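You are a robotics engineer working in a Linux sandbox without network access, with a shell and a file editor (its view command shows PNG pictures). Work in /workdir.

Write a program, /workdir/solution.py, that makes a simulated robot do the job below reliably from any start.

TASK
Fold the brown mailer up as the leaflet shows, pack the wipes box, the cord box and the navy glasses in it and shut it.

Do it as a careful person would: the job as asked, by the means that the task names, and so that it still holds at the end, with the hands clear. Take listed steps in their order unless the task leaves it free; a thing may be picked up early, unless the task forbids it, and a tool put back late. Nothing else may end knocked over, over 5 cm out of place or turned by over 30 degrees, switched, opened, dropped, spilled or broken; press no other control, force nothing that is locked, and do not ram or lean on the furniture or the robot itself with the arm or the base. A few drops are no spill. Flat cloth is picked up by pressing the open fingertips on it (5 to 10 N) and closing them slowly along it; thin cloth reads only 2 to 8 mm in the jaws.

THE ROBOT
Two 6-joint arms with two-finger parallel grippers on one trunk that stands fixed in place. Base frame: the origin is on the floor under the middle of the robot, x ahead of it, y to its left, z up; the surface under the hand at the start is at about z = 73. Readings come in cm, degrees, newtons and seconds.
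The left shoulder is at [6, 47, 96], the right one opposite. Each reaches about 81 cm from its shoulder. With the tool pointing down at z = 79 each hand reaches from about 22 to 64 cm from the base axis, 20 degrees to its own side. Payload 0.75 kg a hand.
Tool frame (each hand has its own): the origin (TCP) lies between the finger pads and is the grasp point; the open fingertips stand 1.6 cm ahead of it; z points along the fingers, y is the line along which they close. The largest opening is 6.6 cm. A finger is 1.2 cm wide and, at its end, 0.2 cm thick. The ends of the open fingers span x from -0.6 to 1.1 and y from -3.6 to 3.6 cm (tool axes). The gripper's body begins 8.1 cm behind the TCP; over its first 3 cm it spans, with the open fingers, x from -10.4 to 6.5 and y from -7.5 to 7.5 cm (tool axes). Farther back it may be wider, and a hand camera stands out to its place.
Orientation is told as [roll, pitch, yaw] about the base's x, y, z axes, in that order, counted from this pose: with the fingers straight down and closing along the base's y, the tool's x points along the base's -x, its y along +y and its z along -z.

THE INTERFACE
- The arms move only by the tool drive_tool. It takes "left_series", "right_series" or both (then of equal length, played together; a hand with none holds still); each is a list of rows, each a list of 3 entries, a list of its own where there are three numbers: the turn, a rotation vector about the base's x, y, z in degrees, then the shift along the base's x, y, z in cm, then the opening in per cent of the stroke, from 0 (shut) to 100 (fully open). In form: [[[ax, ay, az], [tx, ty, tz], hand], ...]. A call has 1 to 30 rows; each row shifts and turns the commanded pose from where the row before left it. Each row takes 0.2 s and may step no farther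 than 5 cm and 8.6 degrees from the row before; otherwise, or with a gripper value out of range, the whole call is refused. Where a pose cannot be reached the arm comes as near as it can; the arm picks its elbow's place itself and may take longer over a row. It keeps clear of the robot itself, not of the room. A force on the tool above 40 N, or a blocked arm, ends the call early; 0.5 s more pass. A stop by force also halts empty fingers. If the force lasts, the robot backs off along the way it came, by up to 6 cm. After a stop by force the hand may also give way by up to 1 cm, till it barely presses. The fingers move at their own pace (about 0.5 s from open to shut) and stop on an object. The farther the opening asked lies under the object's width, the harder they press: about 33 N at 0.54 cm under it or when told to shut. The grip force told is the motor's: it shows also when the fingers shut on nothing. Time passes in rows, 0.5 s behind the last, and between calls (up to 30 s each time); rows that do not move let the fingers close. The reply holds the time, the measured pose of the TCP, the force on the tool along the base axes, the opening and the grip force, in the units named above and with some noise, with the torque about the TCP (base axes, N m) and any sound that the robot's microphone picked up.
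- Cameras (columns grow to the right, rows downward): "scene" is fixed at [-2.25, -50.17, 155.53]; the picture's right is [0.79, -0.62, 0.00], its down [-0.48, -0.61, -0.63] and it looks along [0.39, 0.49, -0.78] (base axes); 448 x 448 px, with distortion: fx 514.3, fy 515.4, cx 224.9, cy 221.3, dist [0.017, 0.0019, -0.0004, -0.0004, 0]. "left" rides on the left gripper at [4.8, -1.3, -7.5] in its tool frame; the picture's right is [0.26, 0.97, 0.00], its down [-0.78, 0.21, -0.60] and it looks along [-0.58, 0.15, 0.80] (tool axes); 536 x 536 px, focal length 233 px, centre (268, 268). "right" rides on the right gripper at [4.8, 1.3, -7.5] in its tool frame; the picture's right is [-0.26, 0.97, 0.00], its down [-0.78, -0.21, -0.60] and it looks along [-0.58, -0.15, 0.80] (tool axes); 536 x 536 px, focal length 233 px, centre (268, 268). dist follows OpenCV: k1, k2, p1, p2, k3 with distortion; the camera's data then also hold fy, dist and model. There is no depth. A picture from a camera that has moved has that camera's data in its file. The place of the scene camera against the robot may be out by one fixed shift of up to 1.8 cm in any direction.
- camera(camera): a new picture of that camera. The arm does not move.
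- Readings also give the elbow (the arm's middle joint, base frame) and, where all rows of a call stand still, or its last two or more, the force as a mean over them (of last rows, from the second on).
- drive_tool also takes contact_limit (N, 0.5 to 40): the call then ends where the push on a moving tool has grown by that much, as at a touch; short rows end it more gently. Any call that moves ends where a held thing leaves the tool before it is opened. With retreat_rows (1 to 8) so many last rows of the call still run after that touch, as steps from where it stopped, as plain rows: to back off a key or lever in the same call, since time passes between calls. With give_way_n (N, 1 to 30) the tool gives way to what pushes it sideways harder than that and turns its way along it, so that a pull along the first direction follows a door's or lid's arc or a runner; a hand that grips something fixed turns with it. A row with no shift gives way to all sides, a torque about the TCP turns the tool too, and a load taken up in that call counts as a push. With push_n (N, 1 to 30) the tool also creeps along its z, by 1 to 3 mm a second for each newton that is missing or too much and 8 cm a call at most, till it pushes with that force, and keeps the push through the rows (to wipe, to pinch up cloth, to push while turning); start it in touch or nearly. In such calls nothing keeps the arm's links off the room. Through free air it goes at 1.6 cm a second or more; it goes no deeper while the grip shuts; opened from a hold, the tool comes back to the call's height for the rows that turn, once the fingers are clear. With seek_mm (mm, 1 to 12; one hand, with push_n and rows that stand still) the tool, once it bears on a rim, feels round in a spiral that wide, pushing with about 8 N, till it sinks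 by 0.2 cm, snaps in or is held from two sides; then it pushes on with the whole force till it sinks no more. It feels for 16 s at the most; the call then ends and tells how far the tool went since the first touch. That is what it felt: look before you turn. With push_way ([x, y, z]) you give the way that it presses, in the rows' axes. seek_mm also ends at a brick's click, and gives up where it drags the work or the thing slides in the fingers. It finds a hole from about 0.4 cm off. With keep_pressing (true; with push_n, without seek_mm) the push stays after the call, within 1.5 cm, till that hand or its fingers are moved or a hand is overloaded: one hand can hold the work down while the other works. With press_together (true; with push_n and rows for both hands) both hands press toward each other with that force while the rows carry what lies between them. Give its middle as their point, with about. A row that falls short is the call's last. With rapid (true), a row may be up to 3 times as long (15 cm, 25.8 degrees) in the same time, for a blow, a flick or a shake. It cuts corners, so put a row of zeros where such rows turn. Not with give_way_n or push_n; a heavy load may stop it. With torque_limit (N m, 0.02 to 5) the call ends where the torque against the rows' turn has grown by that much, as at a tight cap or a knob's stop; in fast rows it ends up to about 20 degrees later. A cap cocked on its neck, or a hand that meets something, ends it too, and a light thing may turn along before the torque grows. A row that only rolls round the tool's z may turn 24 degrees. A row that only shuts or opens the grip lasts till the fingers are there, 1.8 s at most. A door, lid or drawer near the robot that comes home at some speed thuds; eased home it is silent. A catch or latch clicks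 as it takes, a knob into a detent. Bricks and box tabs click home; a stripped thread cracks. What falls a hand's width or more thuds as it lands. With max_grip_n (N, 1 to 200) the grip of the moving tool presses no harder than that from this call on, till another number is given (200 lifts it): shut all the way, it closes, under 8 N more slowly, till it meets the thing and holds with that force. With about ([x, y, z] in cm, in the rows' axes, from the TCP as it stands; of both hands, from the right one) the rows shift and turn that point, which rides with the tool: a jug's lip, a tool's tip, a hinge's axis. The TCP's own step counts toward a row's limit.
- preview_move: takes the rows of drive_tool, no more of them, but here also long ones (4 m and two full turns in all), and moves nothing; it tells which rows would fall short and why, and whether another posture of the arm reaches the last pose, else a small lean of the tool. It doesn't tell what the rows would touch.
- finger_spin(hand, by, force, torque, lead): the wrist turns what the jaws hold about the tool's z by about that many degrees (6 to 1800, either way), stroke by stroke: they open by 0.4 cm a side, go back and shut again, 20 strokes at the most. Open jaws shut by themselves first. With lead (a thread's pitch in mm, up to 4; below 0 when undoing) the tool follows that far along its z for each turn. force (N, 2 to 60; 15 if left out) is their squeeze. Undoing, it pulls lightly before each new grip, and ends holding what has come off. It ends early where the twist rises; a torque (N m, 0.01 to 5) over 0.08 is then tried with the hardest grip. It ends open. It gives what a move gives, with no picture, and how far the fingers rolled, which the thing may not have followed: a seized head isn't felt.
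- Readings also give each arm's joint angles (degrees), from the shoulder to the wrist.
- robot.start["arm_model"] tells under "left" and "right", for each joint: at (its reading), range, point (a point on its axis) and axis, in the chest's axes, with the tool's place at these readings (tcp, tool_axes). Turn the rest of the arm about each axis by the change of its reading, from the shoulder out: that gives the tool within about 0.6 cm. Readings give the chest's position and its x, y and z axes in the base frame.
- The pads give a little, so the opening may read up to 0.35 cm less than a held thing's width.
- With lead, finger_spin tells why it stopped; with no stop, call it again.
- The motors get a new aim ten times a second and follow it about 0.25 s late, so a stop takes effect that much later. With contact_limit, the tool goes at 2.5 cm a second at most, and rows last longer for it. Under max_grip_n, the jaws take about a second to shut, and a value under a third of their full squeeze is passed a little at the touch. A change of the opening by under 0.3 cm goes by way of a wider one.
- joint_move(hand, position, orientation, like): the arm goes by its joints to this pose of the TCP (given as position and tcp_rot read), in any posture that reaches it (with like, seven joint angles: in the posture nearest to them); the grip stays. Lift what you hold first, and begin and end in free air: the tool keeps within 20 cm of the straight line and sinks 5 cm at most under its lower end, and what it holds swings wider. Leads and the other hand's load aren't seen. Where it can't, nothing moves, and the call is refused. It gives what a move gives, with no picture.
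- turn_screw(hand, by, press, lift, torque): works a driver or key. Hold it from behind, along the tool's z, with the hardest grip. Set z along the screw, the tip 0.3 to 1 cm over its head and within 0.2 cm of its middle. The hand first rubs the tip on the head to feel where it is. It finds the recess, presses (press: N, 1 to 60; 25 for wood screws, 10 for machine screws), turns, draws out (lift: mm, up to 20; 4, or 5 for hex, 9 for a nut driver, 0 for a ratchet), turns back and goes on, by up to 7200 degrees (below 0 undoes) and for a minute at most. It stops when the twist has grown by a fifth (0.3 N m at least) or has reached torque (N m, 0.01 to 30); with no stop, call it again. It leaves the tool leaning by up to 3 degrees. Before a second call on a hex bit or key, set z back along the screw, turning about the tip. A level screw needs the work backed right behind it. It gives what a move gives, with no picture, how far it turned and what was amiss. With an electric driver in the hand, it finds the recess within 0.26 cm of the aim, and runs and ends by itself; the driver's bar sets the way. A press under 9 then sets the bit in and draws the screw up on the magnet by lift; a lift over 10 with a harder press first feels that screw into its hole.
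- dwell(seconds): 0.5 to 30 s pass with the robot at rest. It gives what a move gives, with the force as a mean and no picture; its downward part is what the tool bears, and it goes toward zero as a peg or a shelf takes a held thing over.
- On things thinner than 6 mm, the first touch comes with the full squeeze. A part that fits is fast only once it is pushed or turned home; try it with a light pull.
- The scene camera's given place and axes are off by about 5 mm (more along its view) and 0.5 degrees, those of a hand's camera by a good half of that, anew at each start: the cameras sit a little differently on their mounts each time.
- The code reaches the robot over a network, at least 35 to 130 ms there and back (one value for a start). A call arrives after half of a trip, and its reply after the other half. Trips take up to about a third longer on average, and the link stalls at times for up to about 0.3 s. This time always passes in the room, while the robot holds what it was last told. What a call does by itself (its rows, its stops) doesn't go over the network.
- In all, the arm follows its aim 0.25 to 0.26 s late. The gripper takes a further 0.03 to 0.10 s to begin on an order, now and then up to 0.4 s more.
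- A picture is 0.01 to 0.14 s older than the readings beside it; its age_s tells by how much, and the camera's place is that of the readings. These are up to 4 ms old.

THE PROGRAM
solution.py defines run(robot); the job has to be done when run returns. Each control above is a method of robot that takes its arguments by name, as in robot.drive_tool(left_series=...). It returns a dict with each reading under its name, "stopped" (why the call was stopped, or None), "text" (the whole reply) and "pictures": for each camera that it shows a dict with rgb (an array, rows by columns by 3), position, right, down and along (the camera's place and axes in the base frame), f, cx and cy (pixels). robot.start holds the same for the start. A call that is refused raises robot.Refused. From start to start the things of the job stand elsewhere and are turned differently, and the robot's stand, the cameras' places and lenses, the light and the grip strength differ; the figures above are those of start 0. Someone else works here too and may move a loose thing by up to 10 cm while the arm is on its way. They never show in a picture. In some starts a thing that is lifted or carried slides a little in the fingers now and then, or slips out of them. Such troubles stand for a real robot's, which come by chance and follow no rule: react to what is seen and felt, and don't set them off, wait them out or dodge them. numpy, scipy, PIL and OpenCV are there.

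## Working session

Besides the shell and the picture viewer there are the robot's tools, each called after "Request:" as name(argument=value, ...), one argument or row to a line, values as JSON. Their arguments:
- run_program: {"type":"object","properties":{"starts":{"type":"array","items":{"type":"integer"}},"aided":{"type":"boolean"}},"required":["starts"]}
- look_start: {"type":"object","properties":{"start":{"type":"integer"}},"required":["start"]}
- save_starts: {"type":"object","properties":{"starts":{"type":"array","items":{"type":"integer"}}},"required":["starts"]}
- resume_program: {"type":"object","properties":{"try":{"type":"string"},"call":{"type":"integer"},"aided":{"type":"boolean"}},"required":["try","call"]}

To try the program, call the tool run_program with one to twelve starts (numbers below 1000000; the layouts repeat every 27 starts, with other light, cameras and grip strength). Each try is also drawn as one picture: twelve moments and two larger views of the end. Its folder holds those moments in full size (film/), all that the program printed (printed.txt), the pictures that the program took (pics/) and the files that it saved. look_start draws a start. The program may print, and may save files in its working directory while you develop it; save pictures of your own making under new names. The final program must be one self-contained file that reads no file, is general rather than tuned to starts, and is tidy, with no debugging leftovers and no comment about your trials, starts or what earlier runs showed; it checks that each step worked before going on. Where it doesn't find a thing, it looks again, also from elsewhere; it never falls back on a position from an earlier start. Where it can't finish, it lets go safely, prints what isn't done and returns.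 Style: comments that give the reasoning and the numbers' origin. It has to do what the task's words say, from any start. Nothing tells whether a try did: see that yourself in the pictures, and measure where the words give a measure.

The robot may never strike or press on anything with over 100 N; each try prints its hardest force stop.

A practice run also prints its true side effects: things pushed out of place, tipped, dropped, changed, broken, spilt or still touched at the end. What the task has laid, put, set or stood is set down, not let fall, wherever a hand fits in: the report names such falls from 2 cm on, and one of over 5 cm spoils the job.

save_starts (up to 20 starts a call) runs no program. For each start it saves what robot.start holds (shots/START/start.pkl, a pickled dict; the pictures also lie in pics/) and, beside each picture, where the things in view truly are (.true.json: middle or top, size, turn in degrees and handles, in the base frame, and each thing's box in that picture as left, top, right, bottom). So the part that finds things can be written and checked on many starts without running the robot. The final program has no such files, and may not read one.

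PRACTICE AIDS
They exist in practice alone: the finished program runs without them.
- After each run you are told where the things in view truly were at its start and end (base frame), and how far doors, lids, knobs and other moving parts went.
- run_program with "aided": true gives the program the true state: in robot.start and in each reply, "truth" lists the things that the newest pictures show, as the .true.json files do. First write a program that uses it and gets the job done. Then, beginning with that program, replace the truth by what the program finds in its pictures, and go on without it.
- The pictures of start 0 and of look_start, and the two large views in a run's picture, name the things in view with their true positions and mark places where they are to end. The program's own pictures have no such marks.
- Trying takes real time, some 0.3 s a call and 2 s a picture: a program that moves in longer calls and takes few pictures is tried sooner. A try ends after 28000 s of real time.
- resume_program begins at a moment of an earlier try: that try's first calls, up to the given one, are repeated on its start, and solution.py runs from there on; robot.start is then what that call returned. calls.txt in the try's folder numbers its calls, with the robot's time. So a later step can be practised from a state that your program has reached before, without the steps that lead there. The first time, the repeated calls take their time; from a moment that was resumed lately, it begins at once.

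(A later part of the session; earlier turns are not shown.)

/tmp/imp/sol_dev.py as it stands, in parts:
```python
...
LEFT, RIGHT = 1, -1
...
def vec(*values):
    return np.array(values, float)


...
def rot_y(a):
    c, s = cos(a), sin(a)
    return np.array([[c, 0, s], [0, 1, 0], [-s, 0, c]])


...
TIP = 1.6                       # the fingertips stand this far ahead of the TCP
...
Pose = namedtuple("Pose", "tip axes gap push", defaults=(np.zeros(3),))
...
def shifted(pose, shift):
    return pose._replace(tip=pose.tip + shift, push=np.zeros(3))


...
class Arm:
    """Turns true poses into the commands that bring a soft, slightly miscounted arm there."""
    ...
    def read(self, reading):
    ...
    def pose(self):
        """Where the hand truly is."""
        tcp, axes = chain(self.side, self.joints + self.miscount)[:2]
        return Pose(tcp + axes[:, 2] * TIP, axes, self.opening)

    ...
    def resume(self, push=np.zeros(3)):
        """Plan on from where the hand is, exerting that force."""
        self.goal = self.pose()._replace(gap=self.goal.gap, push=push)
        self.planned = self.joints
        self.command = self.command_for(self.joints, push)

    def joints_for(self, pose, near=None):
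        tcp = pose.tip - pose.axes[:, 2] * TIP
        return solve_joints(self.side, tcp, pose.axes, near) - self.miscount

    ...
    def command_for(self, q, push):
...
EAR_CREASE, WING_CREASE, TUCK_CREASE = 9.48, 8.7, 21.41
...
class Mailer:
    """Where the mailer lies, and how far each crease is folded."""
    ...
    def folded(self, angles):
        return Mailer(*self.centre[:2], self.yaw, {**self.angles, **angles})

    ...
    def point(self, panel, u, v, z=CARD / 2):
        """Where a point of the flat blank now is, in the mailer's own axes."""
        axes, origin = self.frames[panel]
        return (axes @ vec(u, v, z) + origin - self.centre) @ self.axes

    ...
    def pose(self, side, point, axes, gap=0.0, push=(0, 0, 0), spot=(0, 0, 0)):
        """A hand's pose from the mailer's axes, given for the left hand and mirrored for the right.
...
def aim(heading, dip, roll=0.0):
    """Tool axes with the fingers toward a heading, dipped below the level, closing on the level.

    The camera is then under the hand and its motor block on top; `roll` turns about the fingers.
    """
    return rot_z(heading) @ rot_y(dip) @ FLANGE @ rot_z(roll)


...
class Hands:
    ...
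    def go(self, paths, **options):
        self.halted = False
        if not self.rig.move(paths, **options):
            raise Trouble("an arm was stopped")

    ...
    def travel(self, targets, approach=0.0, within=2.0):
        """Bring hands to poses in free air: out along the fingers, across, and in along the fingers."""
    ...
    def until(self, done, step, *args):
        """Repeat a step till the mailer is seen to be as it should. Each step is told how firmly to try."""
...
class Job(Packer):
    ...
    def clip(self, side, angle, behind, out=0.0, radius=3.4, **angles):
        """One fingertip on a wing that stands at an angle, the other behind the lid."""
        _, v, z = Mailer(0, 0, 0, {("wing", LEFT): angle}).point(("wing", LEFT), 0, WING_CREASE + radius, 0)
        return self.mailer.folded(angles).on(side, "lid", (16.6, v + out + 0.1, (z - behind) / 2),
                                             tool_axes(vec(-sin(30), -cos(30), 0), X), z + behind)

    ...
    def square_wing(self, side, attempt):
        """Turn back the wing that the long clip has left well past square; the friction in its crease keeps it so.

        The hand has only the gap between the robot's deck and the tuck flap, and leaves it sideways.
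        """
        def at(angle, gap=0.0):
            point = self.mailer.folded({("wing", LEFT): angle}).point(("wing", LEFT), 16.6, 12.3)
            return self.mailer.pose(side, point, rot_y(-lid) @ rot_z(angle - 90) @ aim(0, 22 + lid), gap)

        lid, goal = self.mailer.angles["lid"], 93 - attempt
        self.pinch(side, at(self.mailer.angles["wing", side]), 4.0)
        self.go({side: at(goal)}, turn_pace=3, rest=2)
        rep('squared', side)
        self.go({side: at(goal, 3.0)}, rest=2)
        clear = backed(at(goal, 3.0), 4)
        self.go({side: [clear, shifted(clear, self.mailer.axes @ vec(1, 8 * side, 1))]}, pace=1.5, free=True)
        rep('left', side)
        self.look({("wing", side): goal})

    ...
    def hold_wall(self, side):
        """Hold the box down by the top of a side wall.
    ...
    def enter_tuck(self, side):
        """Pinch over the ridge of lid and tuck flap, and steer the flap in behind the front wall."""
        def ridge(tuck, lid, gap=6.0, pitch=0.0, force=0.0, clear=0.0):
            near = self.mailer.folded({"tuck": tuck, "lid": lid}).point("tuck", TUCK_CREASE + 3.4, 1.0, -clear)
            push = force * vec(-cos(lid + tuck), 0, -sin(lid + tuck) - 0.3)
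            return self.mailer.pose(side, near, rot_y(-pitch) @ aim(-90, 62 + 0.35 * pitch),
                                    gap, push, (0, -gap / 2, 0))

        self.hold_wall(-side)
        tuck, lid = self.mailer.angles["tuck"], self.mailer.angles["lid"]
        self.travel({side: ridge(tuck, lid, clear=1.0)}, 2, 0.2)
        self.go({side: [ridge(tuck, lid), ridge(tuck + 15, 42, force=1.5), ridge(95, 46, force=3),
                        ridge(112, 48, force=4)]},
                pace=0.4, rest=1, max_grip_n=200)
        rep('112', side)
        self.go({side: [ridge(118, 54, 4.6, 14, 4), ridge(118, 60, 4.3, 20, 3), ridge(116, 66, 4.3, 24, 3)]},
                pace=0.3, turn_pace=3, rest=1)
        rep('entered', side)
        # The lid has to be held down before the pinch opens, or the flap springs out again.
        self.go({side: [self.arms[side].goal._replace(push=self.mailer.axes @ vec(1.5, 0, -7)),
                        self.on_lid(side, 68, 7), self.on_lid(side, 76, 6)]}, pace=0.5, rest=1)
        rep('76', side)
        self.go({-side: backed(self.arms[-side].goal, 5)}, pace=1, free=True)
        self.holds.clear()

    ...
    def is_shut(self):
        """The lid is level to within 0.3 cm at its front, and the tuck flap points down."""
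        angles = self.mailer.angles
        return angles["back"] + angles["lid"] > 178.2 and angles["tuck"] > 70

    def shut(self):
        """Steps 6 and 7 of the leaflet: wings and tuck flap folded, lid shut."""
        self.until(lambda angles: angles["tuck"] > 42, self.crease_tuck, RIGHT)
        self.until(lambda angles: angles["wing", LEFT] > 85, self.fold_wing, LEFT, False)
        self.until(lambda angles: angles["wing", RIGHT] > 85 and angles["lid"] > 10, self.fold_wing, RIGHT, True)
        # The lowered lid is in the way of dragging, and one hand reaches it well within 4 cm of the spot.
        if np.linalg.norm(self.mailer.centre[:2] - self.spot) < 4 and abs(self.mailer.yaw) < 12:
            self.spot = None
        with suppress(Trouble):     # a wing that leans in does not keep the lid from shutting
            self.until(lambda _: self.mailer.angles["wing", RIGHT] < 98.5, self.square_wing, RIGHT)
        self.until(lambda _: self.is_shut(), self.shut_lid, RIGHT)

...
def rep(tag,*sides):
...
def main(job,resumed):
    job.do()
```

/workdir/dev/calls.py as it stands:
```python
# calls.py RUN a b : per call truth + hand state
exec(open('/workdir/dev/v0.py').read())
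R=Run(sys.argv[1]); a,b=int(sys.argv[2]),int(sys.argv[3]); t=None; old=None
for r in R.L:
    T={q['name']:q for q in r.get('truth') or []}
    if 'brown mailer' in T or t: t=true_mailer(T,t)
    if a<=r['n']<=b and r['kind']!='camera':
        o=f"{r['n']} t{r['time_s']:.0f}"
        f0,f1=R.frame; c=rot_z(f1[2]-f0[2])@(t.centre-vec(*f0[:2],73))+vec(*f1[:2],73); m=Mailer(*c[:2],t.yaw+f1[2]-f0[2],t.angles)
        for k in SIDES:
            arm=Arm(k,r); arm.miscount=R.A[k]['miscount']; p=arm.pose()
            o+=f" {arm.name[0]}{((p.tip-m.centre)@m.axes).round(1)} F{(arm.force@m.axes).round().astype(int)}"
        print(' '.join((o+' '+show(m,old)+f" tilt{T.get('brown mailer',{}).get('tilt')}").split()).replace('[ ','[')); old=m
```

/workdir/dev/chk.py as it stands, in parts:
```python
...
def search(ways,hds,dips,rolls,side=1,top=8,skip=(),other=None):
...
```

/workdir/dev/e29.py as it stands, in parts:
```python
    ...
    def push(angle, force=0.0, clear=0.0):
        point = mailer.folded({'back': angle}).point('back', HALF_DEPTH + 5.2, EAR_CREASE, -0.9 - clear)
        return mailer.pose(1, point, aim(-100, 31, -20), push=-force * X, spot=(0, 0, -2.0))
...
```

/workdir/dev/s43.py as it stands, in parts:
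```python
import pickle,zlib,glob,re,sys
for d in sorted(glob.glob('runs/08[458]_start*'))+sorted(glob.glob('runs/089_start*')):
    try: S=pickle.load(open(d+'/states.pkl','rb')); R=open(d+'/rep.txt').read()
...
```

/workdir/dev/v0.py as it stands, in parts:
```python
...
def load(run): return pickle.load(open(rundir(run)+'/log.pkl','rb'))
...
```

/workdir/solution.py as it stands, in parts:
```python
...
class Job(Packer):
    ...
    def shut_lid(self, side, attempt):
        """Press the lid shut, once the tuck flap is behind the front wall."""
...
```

```bash
cd /workdir && cat dev/e55.py; sed -n 44,82p src/d_1hands.py; awk '/^class Arm/{f=1} f' src/a_core.py | grep -v "^\s*$" | sed -n 1,260p | awk '/def (command|aim|sag|give|yield|compliance|rows|move|place|settle)/{p=1} p' | head -150
```

```text
def main(job,resumed):
    if not resumed: return job.do()
    job.straighten(LEFT,CORD)
    job.spot=(41.5,4); job.realign()
    job.spot=(38.5,0); job.realign()

    def go(self, paths, **options):
        self.halted = False
        if not self.rig.move(paths, **options):
            raise Trouble("an arm was stopped")

    def work(self, paths, **options):
        """A stroke against the card. After a stop close to its end, the further strokes are left out, up to the
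        move that lets go."""
        holding = {side: arm.goal._replace(push=0.8 * arm.goal.push)
                   for side, arm in self.arms.items() if side not in paths}
        if not self.halted and not self.rig.move(paths, **options):
            self.halted = True
            rep('!! halted', *SIDES)
            if holding:     # a stop ends the other hand's push too
                self.rig.move(holding)
            if (any(self.arms[side].miss(end_of(path)) > 3 for side, path in paths.items())
                    or any(self.arms[side].force[2] < 10 for side in self.holds)):
                raise Trouble("an arm was stopped")

    def place(self, paths, **options):
        if not self.rig.place(paths, **options):
            raise Trouble("an arm was stopped")

    def clearance(self, side, pose):
        """How far a hand and its load keep from the mailer, the deck, and things up to 2 cm high on the table."""
        points = hand_points(side, pose)
        if side in self.rig.loads:
            points = np.vstack([points, self.rig.loads[side] @ pose.axes.T + pose.tip])
        return min(self.mailer.distance(points), deck_distance(points), points[:, 2].min() - TABLE - 2)

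    def route(self, side, start, end):
        """The way between two poses that keeps clear best: straight, or round the side."""
        arm, ways = self.arms[side], [[start, end]]
        other = KDTree(hand_points(-side, self.arms[-side].goal))
        for v, z in itertools.product((22, 30), (11,) if self.rig.loads else (16, 11)):
            hub = self.mailer.pose(side, (-3, v, z), start.axes).tip
            middle = arm.between(start, end, 0.5)._replace(tip=hub)
            wide = [shifted(pose, side * Y * np.clip(side * (hub - pose.tip)[1], 0, 12)) for pose in (start, end)]
    def command_for(self, q, push):
        tcp, axes, points, pivots = chain(self.side, q)
        # Weight (N), centre and last carrying joint of the upper arm, the forearm and the hand.
        links = ((7.7, points[1] + 0.75 * (points[2] - points[1]), 1),
                 (7.3, points[2] + pivots[3] * 18.8, 2), (7.0, points[3] + axes @ vec(-2.2, 0, 9.8), 5))
        weight = sum((np.cross(centre - points, -load * Z) * pivots).sum(1) * (np.arange(6) <= last)
                     for load, centre, last in links) / 100
        outside = (np.cross(tcp + axes[:, 2] * TIP - points, push) * pivots).sum(1) / 100
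        return chain(self.side, q + SAG * weight + FRICTION * self.drag + GIVE * outside)[:2]
    def step(self, pose):
        """The turn and shift of the command that take the hand on to a pose close by."""
        q = self.joints_for(pose, self.planned)
        self.drag = np.clip(self.drag + (q - self.planned) / 0.06, -1, 1)
        before, self.command = self.command, self.command_for(q, pose.push)
        self.planned, self.goal = q, pose
        return turn_of(self.command[1] @ before[1].T), self.command[0] - before[0]
    def between(self, a, b, share):
        """A pose on the straight way from a to b.
        Wide turns follow the joints, which keeps the wrist clear of its dead point.
        """
        spin = turn_of(b.axes @ a.axes.T)
        axes = turn(spin * share) @ a.axes
        if self.swing(a, b) > 30:
            first, last = self.joints_for(a), self.joints_for(b)
            axes = chain(self.side, first + (last - first) * share + self.miscount)[1]
        return Pose(a.tip + (b.tip - a.tip) * share, axes, a.gap + (b.gap - a.gap) * share,
                    a.push + (b.push - a.push) * share)
    def swing(self, a, b):
        """How far the joint that turns most has to turn from a to b."""
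        return abs(self.joints_for(b) - self.joints_for(a)).max()
class Rig:
    """Both arms, moved together along lists of poses."""
    def __init__(self, robot):
        self.robot = robot
        self.arms = {side: Arm(side, robot.start) for side in SIDES}
        self.clicks = 0
        self.loads = {}     # for a hand that carries a thing, points on that thing in the hand's axes
    def move(self, paths, pace=3.0, turn_pace=7.0, rest=0, free=False, **options):
        """Follow paths {side: poses} in step, at `pace` cm a row. False if the robot stopped short.
        With free, the hands end in free air, and their readings correct the planning.
        """
        paths = {side: [self.arms[side].goal, *([path] if isinstance(path, Pose) else path)]
                 for side, path in paths.items()}
        stages = []
        for index in range(1, max(map(len, paths.values()))):
            legs = {side: (path + path[-1:] * index)[index - 1:index + 1] for side, path in paths.items()}
            count = int(max(max(np.linalg.norm(b.tip - a.tip) / pace, np.linalg.norm(b.push - a.push) / 8,
                                self.arms[side].swing(a, b) / turn_pace)
                            for side, (a, b) in legs.items())) + 1
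            stages += [{side: self.arms[side].between(a, b, k / count) for side, (a, b) in legs.items()}
                       for k in range(1, count + 1)]
        stages += stages[-1:] * rest
        while stages:
            stages = self.play(stages, options)
        if stages is None:
            return False
        if free:
            loose = [side for side in paths if self.arms[side].is_free()]
            for side in loose:
                self.arms[side].resume()
            return len(loose) == len(paths)
        return True
    def play(self, stages, options):
        """Send as many stages as fit in one call. Gives those that remain, None if the way is barred."""
        rows, owners = {side: [] for side in stages[0]}, []
        for number, stage in enumerate(stages, 1):
            steps = {side: self.arms[side].step(pose) for side, pose in stage.items()}
            # A row may hold 8.6 degrees and 5 cm at the most, and a call 30 rows.
            parts = int(max(max(np.linalg.norm(spin) / 8.4, np.linalg.norm(shift) / 4.8)
                            for spin, shift in steps.values())) + 1
            for side, (spin, shift) in steps.items():
                opening = float(np.clip(stage[side].gap / STROKE * 100, 0, 100))
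                rows[side] += [[(spin / parts).tolist(), (shift / parts).tolist(), opening]] * parts
            owners += [number] * parts
            if len(owners) > 26:
                break
        reply = self.robot.drive_tool(**{NAME[side] + "_series": rows[side] for side in rows}, **options)
        self.clicks += reply["text"].count("click")
        still = {side: (arm.read_tcp, arm.read_axes) for side, arm in self.arms.items()
                 if all(np.linalg.norm(row[1]) < 0.01 for row in rows.get(side, ()))}
        for arm in self.arms.values():
            arm.read(reply)
        # A stop resets the commands of both hands, a pose out of reach that of the one.
        goals = {side: arm.goal for side, arm in self.arms.items()}
        reset = [arm for arm in self.arms.values()
                 if reply["stopped"] or arm.name + " hand out of reach" in reply["text"]]
        for arm in reset:
            arm.resume(-arm.force)
            arm.command = still.get(arm.side, arm.command)
        # Card that gives way between the fingers is taken for a lost load: both hands then go on.
        slid = re.search(r"stopped in row (\d+).*held thing left", reply["text"])
        if slid and self.loads:
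            self.loads.clear()
        elif slid:
            number = owners[min(int(slid[1]), len(owners)) - 1]
            return [{**goals, **stage} for stage in stages[min(number, len(stages) - 1):]]
        return None if reset else stages[owners[-1]:]
    def place(self, paths, within=0.1, **options):
        """Move through free air, and correct until the readings agree with the last poses."""
        ends = {side: end_of(path) for side, path in paths.items()}
        for _ in range(3):
            if not self.move(paths, free=True, **options):
                return False
            paths = {side: end for side, end in ends.items() if self.arms[side].miss(end) > within}
            if not paths:
                break
        return all(self.arms[side].miss(end) < 1.2 for side, end in paths.items())
```

```bash
cd /workdir && cat > dev/s44.py <<'E'
import glob,pickle,zlib
exec(''.join(open(f).read() for f in sorted(glob.glob('src/[a-y]_*.py'))))
for s,n in ((129,552),(124,550)):
    S=pickle.load(open(f'runs/088_start{s}/states.pkl','rb'))
    A,M,*_=pickle.loads(zlib.decompress(S[n])); m=Mailer(*M)
    arm=Arm.__new__(Arm); arm.__dict__.update(A[-1]); arm.goal=Pose(*arm.goal); side=-1
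    def ridge(tuck, lid, gap=6.0, pitch=0.0):
        near = m.folded({"tuck": tuck, "lid": lid}).point("tuck", TUCK_CREASE + 3.4, 1.0, 0)
        return m.pose(side, near, rot_y(-pitch) @ aim(-90, 62 + 0.35 * pitch), gap, np.zeros(3), (0, -gap / 2, 0))
    for a in ((112,48),(116,66,4.3,24)):
        p=ridge(*a); q=arm.joints_for(p)
        def tip(f):
            t,ax=arm.command_for(q,m.axes@f); return (t+ax[:,2]*TIP)@m.axes
        C=np.array([tip(e)-tip(0*e) for e in np.eye(3)]).T
        print(s,a,((p.tip-m.centre)@m.axes).round(1),C.round(2).tolist(), 'dF',np.linalg.solve(C,-vec(1.1,-.2,.8)).round(1))
E
python3 dev/s44.py; python3 dev/calls.py 88_129 559 564 | cut -c1-170 | sed 's/l\[[^]]*\] F\[[^]]*\]//'
```

```text
129 (112, 48) [-0.8 -1.   9.8] [[0.31, -0.12, 0.05], [-0.12, 0.17, 0.07], [0.06, 0.08, 0.18]] dF [-2.5  1.1 -4. ]
129 (116, 66, 4.3, 24) [-2.2 -1.   7.8] [[0.26, -0.12, 0.05], [-0.12, 0.2, 0.09], [0.05, 0.1, 0.18]] dF [-3.1  0.9 -3.9]
124 (112, 48) [-0.8 -1.   9.8] [[0.33, -0.14, 0.05], [-0.14, 0.17, 0.07], [0.06, 0.08, 0.2]] dF [-2.7  0.3 -3.3]
124 (116, 66, 4.3, 24) [-2.2 -1.   7.8] [[0.28, -0.14, 0.05], [-0.13, 0.2, 0.09], [0.05, 0.1, 0.2]] dF [-3.1  0.5 -3.4]
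559 t1204  r[-0.8 -0.8 9.7] F[-6 -4 2] M(39.0,1.2,0.4) f=90 b=91 l=52 t=114 beL=90 feL=90 oL=90 tL=94 iL=85 wL=91 beR=90 feR=89 oR=90 tR=94 iR=8
560 t1208  r[-0.8 -1.1 9. ] F[0 -1 1] M(38.9,1.1,-0.4) l=50 t=130 tilt0
561 t1208  r[-0.6 -1.1 9. ] F[-1 -2 4] M(38.8,1.1,-0.4) t=132 tilt0
562 t1209  r[-0.7 -1.1 8.9] F[-2 -1 2] M(38.8,1.1,-0.4) tilt0
563 t1211  r[-0.4 -1.1 8.9] F[3 0 4] M(38.6,1.0,-1.5) l=53 t=142 tilt0
564 t1214  r[-2. -1.2 8.9] F[-1 -5 5] M(38.4,0.9,-2.9) l=68 t=104 tilt0
```

```bash
cd /workdir && python3 - <<'E'
f='src/d_4shut.py'; s=open(f).read()
a=s.index("        def ridge(tuck, lid, gap=6.0"); b=s.index("        rep('entered', side)")
s=s[:a]+'''        def ridge(tuck, lid, inward=0.0, down=0.0, gap=6.0, pitch=0.0, clear=0.0):
            near = self.mailer.folded({"tuck": tuck, "lid": lid}).point("tuck", TUCK_CREASE + 3.4, 1.0, -clear)
            return self.mailer.pose(side, near, rot_y(-pitch) @ aim(-90, 62 + 0.35 * pitch),
                                    gap, vec(inward, 0, -down), (0, -gap / 2, 0))

        self.hold_wall(-side)
        tuck, lid = self.mailer.angles["tuck"], self.mailer.angles["lid"]
        self.travel({side: ridge(tuck, lid, clear=1.0)}, 2, 0.2)
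        self.go({side: [ridge(tuck, lid), ridge(tuck + 15, 42, 0.6, 1.8), ridge(95, 46, 2.3, 2.8),
                        ridge(112, 48, 3.8, 2.6)]}, pace=0.4, rest=1, max_grip_n=200)
        rep('112', side)
        # The flap clears the wall from 108 degrees on, and past 125 it loses the spring that keeps the lid shut.
        # That is 0.5 cm either way, so each stage makes up for what the soft arm fell short in the one before.
        lag = np.zeros(3)
        for pose in (ridge(115, 51, 3.5, 2.7, 5.3, 7), ridge(118, 54, 3.0, 3.0, 4.6, 14),
                     ridge(117, 60, 2.0, 3.3, 4.35, 20), ridge(115, 66, 1.2, 3.6, 4.35, 24)):
            self.go({side: shifted(pose, lag)}, pace=0.3, turn_pace=3)
            rep(f'stage {lag.round(1)}', side)
            lag = np.clip(lag + 0.8 * (pose.tip - self.arms[side].pose().tip), -0.9, 0.9)
'''+s[b:].replace("        rep('entered', side)\n","",1)
s=s.replace('93 - attempt','98 - attempt').replace('RIGHT] < 98.5','RIGHT] < 99')
open(f,'w').write(s)
open('dev/e56.py','w').write('''def main(job,resumed):
    job.until(lambda _: job.mailer.angles["wing", RIGHT] < 99, job.square_wing, RIGHT)
    job.until(lambda _: job.is_shut(), job.shut_lid, RIGHT)
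''')
E
./mk e56 88_129 536 && cp solution.py /tmp/imp/sol_dev.py && (cd /tmp/imp && python3 -c "import sol_dev")
```

```text
(no output)
```

Request:
resume_program(
  try="088_start129",
  call=536,
  aided=true,
)

```text
start 129: the program ran to its end; ended at 1226 s after 40 calls; force stops 0; side effects: none; picture: runs/089_start129/film.png
truly, at the start (base frame, cm): brown mailer middle [27.1, -0.9, 73.1], turned -107.0 degrees; wipes box middle [54.3, -26.0, 73.8], turned -55.0 degrees; brown mailer inside top [27.5, -1.0, 73.3], turned -107.0 degrees; cord box middle [54.0, 27.2, 73.8], turned 122.0 degrees; navy glasses middle [31.2, -33.4, 74.3], turned 30.0 degrees; brown mailer left back ear middle [38.4, 7.9, 73.1], turned to 0.0 degrees (shut 90.0, open 0.0); brown mailer left lid wing middle [46.1, 4.8, 73.1], turned to 0.0 degrees (shut 90.0, open 0.0); brown mailer left outer wall middle [31.0, 11.5, 73.1], turned to -0.0 degrees (shut 90.0, open 0.0); brown mailer left wall top middle [32.0, 14.8, 73.1], turned to -0.0 degrees (shut 90.0, open 0.0); brown mailer left inner wall middle [33.0, 18.1, 73.1], turned to -0.0 degrees (shut 90.0, open 0.0); brown mailer back wall middle [35.1, -3.4, 73.1], turned to -0.0 degrees (shut 90.0, open 0.0); brown mailer lid middle [42.8, -5.8, 73.1], turned to -0.0 degrees (shut 90.0, open 0.0); brown mailer left front ear middle [22.8, 12.7, 73.1], turned to -0.0 degrees (shut 90.0, open 0.0); brown mailer tuck flap middle [50.3, -8.0, 73.1], turned to -0.0 degrees (shut 90.0, open 0.0); brown mailer front wall middle [19.2, 1.5, 73.1], turned to 0.0 degrees (shut 90.0, open 0.0); brown mailer right lid wing middle [39.6, -16.3, 73.1], turned to 0.0 degrees (shut 90.0, open 0.0)
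truly, at the end (base frame, cm): brown mailer right wall top middle [39.5, -8.6, 79.4], turned to 94.1 degrees (shut 90.0, open 0.0); brown mailer left wall top middle [38.9, 10.5, 79.4], turned to 93.4 degrees (shut 90.0, open 0.0); brown mailer right outer wall middle [39.5, -8.9, 76.3], turned to 89.6 degrees (shut 90.0, open 0.0); brown mailer left lid wing middle [39.0, 9.6, 76.9], turned to 91.0 degrees (shut 90.0, open 0.0); brown mailer left outer wall middle [38.8, 10.8, 76.3], turned to 89.6 degrees (shut 90.0, open 0.0); brown mailer right lid wing middle [39.6, -7.4, 76.9], turned to 97.6 degrees (shut 90.0, open 0.0); brown mailer right inner wall middle [39.5, -8.2, 76.3], turned to 85.2 degrees (shut 90.0, open 0.0); brown mailer left inner wall middle [38.9, 10.1, 76.3], turned to 85.9 degrees (shut 90.0, open 0.0); brown mailer lid middle [39.2, 1.0, 79.2], turned to 91.4 degrees (shut 90.0, open 0.0); brown mailer front wall middle [33.8, 0.8, 76.3], turned to 86.9 degrees (shut 90.0, open 0.0); brown mailer tuck flap middle [34.3, 0.8, 76.2], turned to 88.1 degrees (shut 90.0, open 0.0); brown mailer back wall middle [44.2, 1.1, 76.3], turned to 91.2 degrees (shut 90.0, open 0.0); leaflet middle [70.2, 2.2, 86.3], turned -90.0 degrees; blue tray middle [44.5, -50.0, 74.7], turned -90.0 degrees; orange sunglasses middle [29.6, -49.9, 73.9], turned -87.0 degrees; sun stick middle [21.3, -46.5, 74.2], turned -94.0 degrees
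truly, parts that move: brown mailer left back ear turns from 90 (shut) to 0 (open) degrees: 0 at the start, -75.5 to 160.8 on the way, 89.5 at the end; brown mailer left lid wing turns from 90 (shut) to 0 (open) degrees: 0 at the start, -0.7 to 172 on the way, 91 at the end; brown mailer left outer wall turns from 90 (shut) to 0 (open) degrees: -0 at the start, -0.1 to 90.4 on the way, 89.6 at the end; brown mailer left wall top turns from 90 (shut) to 0 (open) degrees: -0 at the start, -0.2 to 98.6 on the way, 93.4 at the end; brown mailer left inner wall turns from 90 (shut) to 0 (open) degrees: -0 at the start, -0.1 to 109.3 on the way, 85.9 at the end; brown mailer back wall turns from 90 (shut) to 0 (open) degrees: -0 at the start, -0 to 161.9 on the way, 91.2 at the end; brown mailer lid turns from 90 (shut) to 0 (open) degrees: -0 at the start, -46.9 to 91.4 on the way, 91.4 at the end; brown mailer left front ear turns from 90 (shut) to 0 (open) degrees: -0 at the start, -74 to 172 on the way, 89.5 at the end
END 1225s real 129s;
```

```bash
cd /workdir && grep -v "^  #" runs/089_start129/rep.txt | cut -c1-170
```

```text
536 == square_wing(-1,) 0 t0 | M(39.1,1.3,0.4) f=90 b=91 l=22 t=58 beL=90 feL=89 oL=90 tL=94 iL=85 wL=91 beR=90 feR=89 oR=90 tR=94 iR=85 wR=103
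541 pinch: r p[-0.3 -7.9 9.8] e[-0. 0.1 0. ] F[0 -2 0] g0.19 |
542 squared: r p[-0.3 -8.2 9.8] e[-0. -0. 0.] F[1 3 -1] g0.19 | wR=98
544 left: r p[-2.8 -15.9 12.2] e[0. 0. 0.] F[1 3 -2] g2.99 |
552 look fit0.86 err(-0.1,-0.0,0) tL-4 iL+5 tR-5 iR+5: |
552 == shut_lid(-1,) 0 t1182 |
555 held: l p[-1.6 9.4 7.2] e[0.1 0. -0.2] F[-3 4 17] g4.61 |
557 look fit0.86 err(-0.0,-0.0,0) tL-4 iL+4 tR-5 iR+5: |
560 112: r p[-0.8 -0.9 9.6] e[-0. 0.1 -0.2] F[-5 -2 3] g6.06 | l=53 t=114
561 stage [0. 0. 0.]: r p[-1. -0.8 9.7] e[0.1 0.2 0.1] F[1 2 1] g5.23 | M(39.2,1.2,1.5) l=51
564 stage [-0.1 -0.1 -0.1]: r p[-1.6 -0.7 9.7] e[-0. 0.4 0.4] F[0 1 2] g4.61 | M(39.5,1.1,2.6) l=56 t=109
565 stage [-0. -0.4 -0.4]: r p[-1.9 -0.6 9.5] e[0.1 0.8 1.3] F[0 1 2] g4.37 |
566 stage [-0.1 -0.7 -0.9]: r p[-2.3 -0.6 8.6] e[-0. 1.1 1.7] F[0 2 4] g4.39 | l=65 t=106
567 76: r p[-2.7 -1.3 8.8] e[0.8 -0.3 0.6] F[0 -3 3] g5.99 | f=87 l=74 t=101
569 shut: r p[-3.2 -1.2 7.5] e[0.5 -0.2 0.5] F[0 -1 5] g5.99 | M(39.3,1.2,2.6) l=91 t=88
576 look fit0.88 err(-0.1,-0.0,-0) iR+5: |
576 END: |
```

```bash
cd /workdir && grep "^  #" runs/089_start129/rep.txt | cut -c1-150; grep -n "def resume" -A16 src/a_core.py; python3 - <<'E'
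import pickle
L=pickle.load(open('/workdir/runs/089_start129/log.pkl','rb'))
for r in L:
    if 560<=r['n']<=566:
        k=r.get('args') or r.get('kw') or {}
        rows=k.get('right_series') or []
        import numpy as np
        print(r['n'],round(r['time_s'],1),len(rows),np.sum([x[1] for x in rows],0).round(2) if rows else list(r)[:30],r['right_position'],r['right_tcp_rot'],r['right_wrist_force'],r['right_finger_force'],r['right_opening'])
E
```

```text
  # 562 ['stopped in row 5 (right hand): the held thing left the tool; the commanded pose is now the measured one']
  # 563 ['stopped in row 1 (right hand): the held thing left the tool; the commanded pose is now the measured one']
217:    def resume(self, push=np.zeros(3)):
218-        """Plan on from where the hand is, exerting that force."""
219-        self.goal = self.pose()._replace(gap=self.goal.gap, push=push)
220-        self.planned = self.joints
221-        self.command = self.command_for(self.joints, push)
222-
223-    def joints_for(self, pose, near=None):
224-        tcp = pose.tip - pose.axes[:, 2] * TIP
225-        return solve_joints(self.side, tcp, pose.axes, near) - self.miscount
226-
227-    def slack(self, pose):
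228-        """How many degrees the joints keep from their ends, and the wrist from its dead point."""
229-        q = self.joints_for(pose)
230-        return min((q - JOINT_LOW).min(), (JOINT_HIGH - q).min(), q[2] - 14, q[4] - 14)
231-
232-    def command_for(self, q, push):
233-        tcp, axes, points, pivots = chain(self.side, q)
560 1201.7 0 ['stopped', 'text', 'time_s', 'left_position', 'left_tcp_rot', 'left_wrist_force', 'left_ft_torque', 'left_opening', 'left_finger_force', 'left_joint angles', 'left_elbow', 'right_position', 'right_tcp_rot', 'right_wrist_force', 'right_ft_torque', 'right_opening', 'right_finger_force', 'right_joint angles', 'right_elbow', "right joints allow a turn about the tool's z of", 'chest position', 'chest axes', 'truth', 'pictures', 'kind', 'n', 'goal'] [38.07, -0.75, 83.84] [2.0, -26.7, 88.5] [-5.0, -2.4, 2.9] 2.6 6.06
561 1203.2 0 ['stopped', 'text', 'time_s', 'left_position', 'left_tcp_rot', 'left_wrist_force', 'left_ft_torque', 'left_opening', 'left_finger_force', 'left_joint angles', 'left_elbow', 'right_position', 'right_tcp_rot', 'right_wrist_force', 'right_ft_torque', 'right_opening', 'right_finger_force', 'right_joint angles', 'right_elbow', "right joints allow a turn about the tool's z of", 'chest position', 'chest axes', 'truth', 'pictures', 'kind', 'n', 'goal'] [37.73, -0.66, 83.92] [-5.7, -24.6, 91.8] [1.2, 2.3, 0.8] 2.1 5.23
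562 1205.1 0 ['stopped', 'text', 'time_s', 'left_position', 'left_tcp_rot', 'left_wrist_force', 'left_ft_torque', 'left_opening', 'left_finger_force', 'left_joint angles', 'left_elbow', 'right_position', 'right_tcp_rot', 'right_wrist_force', 'right_ft_torque', 'right_opening', 'right_finger_force', 'right_joint angles', 'right_elbow', "right joints allow a turn about the tool's z of", 'chest position', 'chest axes', 'stopped in row 5 (right hand)', 'truth', 'pictures', 'kind', 'n', 'goal'] [37.12, -0.57, 83.81] [-13.4, -22.6, 94.0] [-1.4, -0.5, 1.6] 1.4 4.93
563 1206.0 0 ['stopped', 'text', 'time_s', 'left_position', 'left_tcp_rot', 'left_wrist_force', 'left_ft_torque', 'left_opening', 'left_finger_force', 'left_joint angles', 'left_elbow', 'right_position', 'right_tcp_rot', 'right_wrist_force', 'right_ft_torque', 'right_opening', 'right_finger_force', 'right_joint angles', 'right_elbow', "left joints allow a turn about the tool's z of", "right joints allow a turn about the tool's z of", 'chest position', 'chest axes', 'stopped in row 1 (right hand)', 'truth', 'pictures', 'kind', 'n', 'goal'] [37.13, -0.57, 83.81] [-13.2, -22.7, 94.1] [-0.8, -0.1, 2.3] 3.1 4.92
564 1207.4 0 ['stopped', 'text', 'time_s', 'left_position', 'left_tcp_rot', 'left_wrist_force', 'left_ft_torque', 'left_opening', 'left_finger_force', 'left_joint angles', 'left_elbow', 'right_position', 'right_tcp_rot', 'right_wrist_force', 'right_ft_torque', 'right_opening', 'right_finger_force', 'right_joint angles', 'right_elbow', "left joints allow a turn about the tool's z of", "right joints allow a turn about the tool's z of", 'chest position', 'chest axes', 'truth', 'pictures', 'kind', 'n', 'goal'] [37.07, -0.55, 83.8] [-14.1, -22.0, 94.7] [0.3, 1.1, 1.7] 1.0 4.61
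565 1209.2 0 ['stopped', 'text', 'time_s', 'left_position', 'left_tcp_rot', 'left_wrist_force', 'left_ft_torque', 'left_opening', 'left_finger_force', 'left_joint angles', 'left_elbow', 'right_position', 'right_tcp_rot', 'right_wrist_force', 'right_ft_torque', 'right_opening', 'right_finger_force', 'right_joint angles', 'right_elbow', "right joints allow a turn about the tool's z of", 'chest position', 'chest axes', 'truth', 'pictures', 'kind', 'n', 'goal'] [36.76, -0.46, 83.63] [-21.4, -20.3, 96.8] [-0.3, 1.3, 2.3] 1.2 4.37
566 1210.8 0 ['stopped', 'text', 'time_s', 'left_position', 'left_tcp_rot', 'left_wrist_force', 'left_ft_torque', 'left_opening', 'left_finger_force', 'left_joint angles', 'left_elbow', 'right_position', 'right_tcp_rot', 'right_wrist_force', 'right_ft_torque', 'right_opening', 'right_finger_force', 'right_joint angles', 'right_elbow', "right joints allow a turn about the tool's z of", 'chest position', 'chest axes', 'truth', 'pictures', 'kind', 'n', 'goal'] [36.37, -0.49, 82.71] [-26.1, -18.8, 98.1] [0.1, 1.8, 4.0] 2.1 4.39
```

```bash
cd /workdir && ls runs/089_start129; grep -n "^ *56[1-6]\b" runs/089_start129/calls.txt | cut -c1-200; grep -n "FRICTION =\|GIVE =\|SAG =" -B1 src/a_core.py; grep -n "def read" -A12 src/a_core.py; sed -n 1,27p dev/wrap.py | cut -c1-220
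```

```text
calls.txt
film
film.png
log.pkl
looks.pkl
pics
printed.txt
rep.txt
solution.py
states.pkl
561:561 1203.2 s drive_tool
562:562 1205.1 s drive_tool
563:563 1206.0 s drive_tool
564:564 1207.4 s drive_tool
565:565 1209.2 s drive_tool
566:566 1210.8 s drive_tool
91-# friction, degrees of sag per N m of weight, and degrees given per N m from outside.
92:FRICTION = vec(0.29, 0.62, 0.43, 0.04, 0.08, 0.24)
93:SAG = vec(0, -0.11, -0.24, -1.2, -0.6, -0.8)
94:GIVE = vec(0.6, 0.22, 0.25, 0.72, 0.72, 1.0)
195:    def read(self, reading):
196-        angles = np.delete(reading[self.name + "_joint angles"], 2).astype(float)
197-        angles[[0, 3, 5]] *= -self.side
198-        self.read_tcp = vec(*reading[self.name + "_position"])
199-        self.read_axes = Rotation.from_euler(
200-            "xyz", reading[self.name + "_tcp_rot"], degrees=True).as_matrix() @ np.diag([-1, 1, -1])
201-        self.joints = solve_joints(self.side, self.read_tcp, self.read_axes, angles)
202-        self.opening = reading[self.name + "_opening"]
203-        self.force = vec(*reading.get(self.name + "_mean force", reading[self.name + "_wrist_force"]))
204-
205-    def pose(self):
206-        """Where the hand truly is."""
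207-        tcp, axes = chain(self.side, self.joints + self.miscount)[:2]

# ================= dev only =================
import pickle, base64, zlib, traceback, time
np.set_printoptions(precision=2,suppress=True,linewidth=200)
class Spy:
    def __init__(s,robot,n0=0):
        s.r=robot; s.start=robot.start; s.Refused=robot.Refused; s.n=n0; s.log=[]; s.seen={}; s.true=None; s.shown=None; s.note(robot.start,'start'); s.job=None; s.states={}
        s.lines=[]; s.looks=[]; s.frame=None; s.t=0; s.steps=[]
    def note(s,r,kind):
        s.cur={q['name']:q for q in r.get('truth') or []}; s.seen.update(s.cur)
        if 'brown mailer' in s.cur or s.true: s.true=true_mailer(s.cur,s.true)
        d=dict(r,kind=kind,n=s.n); d['pictures']={k:{**p,'rgb':None} for k,p in (r.get('pictures') or {}).items()}; s.log.append(d); return d
    def __getattr__(s,name):
        f=getattr(s.r,name)
        def g(**kw):
            r=f(**kw); s.n+=1; d=s.note(r,name); s.t=r.get('time_s',s.t)
            if s.job: d['goal']={k:tuple(a.goal) for k,a in s.job.arms.items()}
            if name!='camera':
                ex=[l[:170] for l in r['text'].split('\n') if not l.startswith(('left_','right_','chest','time_s')) and 'joints allow' not in l and 'stops so far' not in l]
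                if ex: s.lines.append(f'  # {s.n} {ex}')
            return r
        return g
    def mine(s,c,yaw):
        t,m=s.frame; return rot_z(m[2]-t[2])@(vec(*c[:2],73)-vec(*t[:2],73))+vec(*m[:2],73),yaw+m[2]-t[2]
    def truth(s):
        if not s.true or not s.frame: return None
        c,y=s.mine(s.true.centre,s.true.yaw); return Mailer(*c[:2],y,s.true.angles)
```

```bash
cd /workdir && cat > dev/s45.py <<'E'
# replay RUN from state n with logged replies; print rows, and the miss at the next free move
import sys,pickle,zlib,re,glob,numpy as np
def replay(d,verbose):
    src=open(d+'/solution.py').read(); src=src[:src.index('# ================= dev only')]
    G={}; exec(src,G); G['rep']=lambda *a:None
    R=open(d+'/rep.txt').read(); m=re.search(r'^(\d+) == shut_lid\(-1,\) 0',R,re.M)
    if not m: return
    n=int(m[1]); S=pickle.load(open(d+'/states.pkl','rb')); L={r['n']:r for r in pickle.load(open(d+'/log.pkl','rb'))}
    A,M,T,fr,_,_,O=pickle.loads(zlib.decompress(S[n]))
    class Done(Exception): pass
    out=[]
    class Fake:
        start=L[n]; k=n; stops=0
        def drive_tool(s,**kw):
            s.k+=1
            while L[s.k]['kind']=='camera': s.k+=1
            r=L[s.k]; arm=job.arms[-1]; a=G['Arm'](-1,r); a.miscount=arm.miscount
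            rows=kw.get('right_series')
            if rows:
                cmd=arm.command[0]-a.read_tcp; free=arm.command_for(a.joints,np.zeros(3))[0]-a.read_tcp; new=arm.command_for(a.joints,-a.force)[0]-a.read_tcp
                if r['stopped']: s.stops+=1; out.append(f"   stop{s.k} F{a.force.round(0)} model-new {new.round(1)} free {free.round(1)}")
                if verbose: print(s.k,len(rows),np.sum([x[1] for x in rows],0).round(1),'cmd-read',cmd.round(1),'byF',new.round(1),'F',a.force.round(0),'STOP' if r['stopped'] else '')
                if not arm.goal.push.any() and s.seen: out.insert(0,f"{d[5:]} stops {s.stops} free miss {(a.pose().tip-G['Pose'](*r['goal'][-1]).tip).round(1)}"); raise Done
                if arm.goal.push.any(): s.seen=True
            return r
        seen=False
    job=G['Job'](Fake())
    for k in A: job.arms[k].__dict__.update(A[k]); job.arms[k].goal=G['Pose'](*job.arms[k].goal)
    job.mailer=job.seen=G['Mailer'](*M); job.__dict__.update(O); job.glance=lambda *a:None
    try: job.shut_lid(-1,0)
    except Done: pass
    except Exception as e: out=[f'{d} {e!r}']
    print('\n'.join(out if verbose or len(sys.argv)>1 else out[:1]))
np.set_printoptions(suppress=True)
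replay('runs/089_start129',True)
for d in sorted(glob.glob('runs/088_start*')): replay(d,False)
E
python3 dev/s45.py 1
```

```text
Traceback (most recent call last):
  File "/workdir/dev/s45.py", line 35, in <module>
    replay('runs/089_start129',True)
    ~~~~~~^^^^^^^^^^^^^^^^^^^^^^^^^^
  File "/workdir/dev/s45.py", line 27, in replay
    job=G['Job'](Fake())
  File "<string>", line 2035, in __init__
  File "<string>", line 1709, in __init__
  File "<string>", line 1321, in __init__
  File "<string>", line 1075, in __init__
  File "<string>", line 273, in __init__
  File "<string>", line 191, in __init__
  File "<string>", line 196, in read
KeyError: 'left_joint angles'
```

```bash
cd /workdir && sed -i "s/start=L\[n\];/start=next(r for r in L.values() if 'left_joint angles' in r);/" dev/s45.py && python3 dev/s45.py 1 2>&1 | tail -40
```

```text
runs/089_start129 NameError("name 'DEV_ROUTE' is not defined")
runs/088_start124 NameError("name 'DEV_ROUTE' is not defined")
runs/088_start125 NameError("name 'DEV_ROUTE' is not defined")
runs/088_start126 NameError("name 'DEV_ROUTE' is not defined")
runs/088_start127 NameError("name 'DEV_ROUTE' is not defined")
runs/088_start128 NameError("name 'DEV_ROUTE' is not defined")
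runs/088_start129 NameError("name 'DEV_ROUTE' is not defined")
```

```bash
cd /workdir && sed -i "s/G\['rep'\]=lambda \*a:None/G.update({k:lambda *a:None for k in ['rep',*re.findall(r'DEV\\\\w+',src)]})/" dev/s45.py && python3 dev/s45.py 1 2>&1 | tail -40
```

```text
558 11 [ 0.8 16.9 -3. ] cmd-read [0.4 0.9 1.3] byF [0.6 0.7 1.2] F [-2. -2.  1.] 
559 1 [ 0.4 -0.1  0.2] cmd-read [0.4 0.5 1.1] byF [0.9 0.5 1.4] F [-3. -2. -0.] 
560 24 [-0.4 -0.6 -7.7] cmd-read [ 1.7 -0.2  1. ] byF [1.8 0.1 1. ] F [-5. -2.  3.] 
561 4 [-2.1  0.8  0.7] cmd-read [-0.   0.5  1.6] byF [-0.   0.3  1.3] F [1. 2. 1.] 
089_start129 stops 0 free miss [0.1 0.2 0.1]
088_start124 stops 1 free miss [ 0.9 -0.4  0.6]
   stop560 F[-1. -2.  1.] model-new [-0.2  0.7  0.5] free [-0.1  0.5  0.5]
088_start125 stops 1 free miss [ 1.  -0.4  0.3]
   stop602 F[-1. -2.  1.] model-new [-0.2  0.8  0.6] free [-0.1  0.5  0.6]
088_start126 stops 0 free miss [ 0.3 -0.3 -0.1]
088_start127 stops 0 free miss [ 0.2 -0.2 -0.3]
088_start128 stops 1 free miss [0.5 0.1 0.7]
   stop573 F[-1. -0.  1.] model-new [0.1 0.3 0.4] free [-0.1  0.5  0.6]
runs/088_start129 Trouble('an arm was stopped')
```

```bash
cd /workdir && python3 - <<'E'
s=open('dev/s45.py').read()
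s=s.replace('''if r['stopped']: s.stops+=1; out.append(f"   stop{s.k} F{a.force.round(0)} model-new {new.round(1)} free {free.round(1)}")''','''if r['stopped']:
                    s.stops+=1; k=int(re.search(r'in row (\\d+)',r['text'])[1]); frozen=cmd-np.sum([x[1] for x in rows[k:]],0)
                    dr=arm.drag; arm.drag=0*dr; nod=arm.command_for(a.joints,-a.force)[0]-a.read_tcp; nodf=arm.command_for(a.joints,0*a.force)[0]-a.read_tcp; arm.drag=dr
                    out.append(f"   row{k}/{len(rows)} F{a.force.round(0)} loss if frozen {(frozen-new).round(1)} nodrag {(nod-new).round(1)} sag only {(nodf-new).round(1)}")''')
s=s.replace("job.glance=lambda *a:None","""job.glance=lambda *a:None
    n112=int(re.search(r'^(\\d+) 112:',R,re.M)[1]); go=job.go
    def go2(p,**k):
        if k.get('pace')==0.4: job.rig.robot.k=n112-1
        go(p,**k)
    job.go=go2; pl=job.rig.place; job.rig.place=lambda *a,**k: pl(*a,**{**k,'within':9}) or True
    tv=job.travel
    def tv2(p,*a,**k):
        tv(p,*a,**k)
        if -1 in p: job.arms[-1].read(L[n112-1]); job.arms[-1].resume()
    job.travel=tv2; job.hold_wall=lambda *a:None""")
s=s.replace("replay('runs/089_start129',True)","replay('runs/089_start129',False)").replace("088_start*","08[458]_start*")
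open('dev/s45.py','w').write(s)
E
python3 dev/s45.py 1 2>&1 | tail -60
```

```text
089_start129 stops 0 free miss [0.1 0.2 0.1]
084_start59 stops 0 free miss [ 0.2 -0.1 -0.3]
084_start60 stops 0 free miss [ 0.3 -0.2 -0.3]
084_start61 stops 0 free miss [ 0.4 -0.3 -0.4]
084_start62 stops 0 free miss [ 0.5 -0.3 -0.3]
084_start63 stops 0 free miss [ 0.4 -0.3 -0.3]
084_start64 stops 3 free miss [ 1.2 -0.6  0.4]
   row17/18 F[-1. -2.  3.] loss if frozen [ 0.2 -0.3 -0.3] nodrag [0.4 0.1 0.9] sag only [0.4 0.3 1.3]
   row1/4 F[-1. -0.  2.] loss if frozen [-0.2  0.  -0.3] nodrag [0.4 0.1 0.9] sag only [0.3 0.4 1.3]
   row1/4 F[ 1. -1.  0.] loss if frozen [ 0.8 -0.6 -0.4] nodrag [0.4 0.1 0.9] sag only [ 0.9 -0.2  0.9]
084_start65 stops 0 free miss [ 0.1 -0.3 -0.7]
084_start66 stops 0 free miss [ 0.4 -0.2 -0.4]
084_start68 stops 0 free miss [ 0.4 -0.3 -0.4]
084_start69 stops 0 free miss [ 0.2 -0.2 -0.4]
084_start76 stops 0 free miss [ 0.3 -0.3 -0.4]
085_start70 stops 0 free miss [ 0.3 -0.3 -0.4]
085_start71 stops 0 free miss [-0.1 -0.1 -0.6]
085_start72 stops 2 free miss [0.5 0.4 0.8]
   row20/20 F[-0. -1.  2.] loss if frozen [ 0.4 -0.4 -0.4] nodrag [0.4 0.2 0.8] sag only [0.6 0.1 1.1]
   row1/4 F[-2. -0.  3.] loss if frozen [-0.5 -0.  -0.3] nodrag [ 0.2 -0.2  0.4] sag only [-0.   0.1  0.8]
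085_start73 stops 1 free miss [0.7 0.1 0.6]
   row18/18 F[-2. -0.  1.] loss if frozen [ 0.3 -0.2 -0.2] nodrag [0.4 0.2 0.9] sag only [0.1 0.3 0.9]
085_start74 stops 0 free miss [ 0.3 -0.3 -0.5]
085_start75 stops 1 free miss [0.6 0.  0.6]
   row18/17 F[-2. -1.  2.] loss if frozen [ 0.4 -0.3 -0.6] nodrag [0.4 0.2 0.9] sag only [0.2 0.3 1. ]
085_start77 stops 0 free miss [ 0.3 -0.2 -0.6]
085_start78 stops 0 free miss [ 0.3 -0.2 -0.3]
085_start79 stops 1 free miss [0.8 0.  0.9]
   row17/18 F[ 1. -1.  1.] loss if frozen [ 0.7 -0.9 -0.9] nodrag [0.4 0.1 0.9] sag only [ 0.8 -0.1  1. ]
085_start80 stops 0 free miss [ 0.2 -0.3 -0.2]
085_start91 stops 0 free miss [ 0.3 -0.3 -0.4]
085_start94 stops 0 free miss [ 0.2 -0.2  0. ]
088_start124 stops 1 free miss [ 0.9 -0.4  0.6]
   row18/18 F[-1. -2.  1.] loss if frozen [-0.  -0.3 -0.5] nodrag [0.4 0.1 0.9] sag only [ 0.6 -0.   0.9]
088_start125 stops 1 free miss [ 1.  -0.4  0.3]
   row18/18 F[-1. -2.  1.] loss if frozen [ 0.  -0.6 -0.7] nodrag [0.4 0.1 0.9] sag only [ 0.6 -0.1  0.9]
088_start126 stops 0 free miss [ 0.3 -0.3 -0.1]
088_start127 stops 0 free miss [ 0.2 -0.2 -0.3]
088_start128 stops 1 free miss [0.5 0.1 0.7]
   row16/18 F[-1. -0.  1.] loss if frozen [-0.5  0.  -0.5] nodrag [0.4 0.1 0.9] sag only [0.2 0.4 1.1]
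088_start129 stops 3 free miss [0.6 0.2 0.7]
   row15/19 F[ 0. -1.  1.] loss if frozen [-0.3 -0.2 -0.5] nodrag [0.4 0.1 0.9] sag only [0.6 0.1 1. ]
   row2/7 F[-2. -2.  4.] loss if frozen [-0.4  0.1 -0.1] nodrag [0.4 0.1 0.9] sag only [0.5 0.3 1.3]
   row2/6 F[-2. -1.  2.] loss if frozen [-0.6  0.1 -0.4] nodrag [0.4 0.1 0.9] sag only [0.2 0.4 1.1]
```

```bash
cd /workdir && python3 - <<'E'
f='src/a_core.py'; s=open(f).read()
old="""        for arm in reset:
            arm.resume(-arm.force)
"""
new="""        for arm in reset:
            if arm.side not in still:
                arm.drag = np.zeros(6)      # the force that is read has the joints' friction in it already
            arm.resume(-arm.force)
"""
assert s.count(old)==1; open(f,'w').write(s.replace(old,new))
E
grep -n "self.drag" src/a_core.py; ./mk e56 88_129 536 && cp solution.py /tmp/imp/sol_dev.py && (cd /tmp/imp && python3 -c "import sol_dev")
```

```text
190:        self.drag = np.zeros(6)         # which way each joint last moved, from -1 to 1
240:        return chain(self.side, q + SAG * weight + FRICTION * self.drag + GIVE * outside)[:2]
245:        self.drag = np.clip(self.drag + (q - self.planned) / 0.06, -1, 1)
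```

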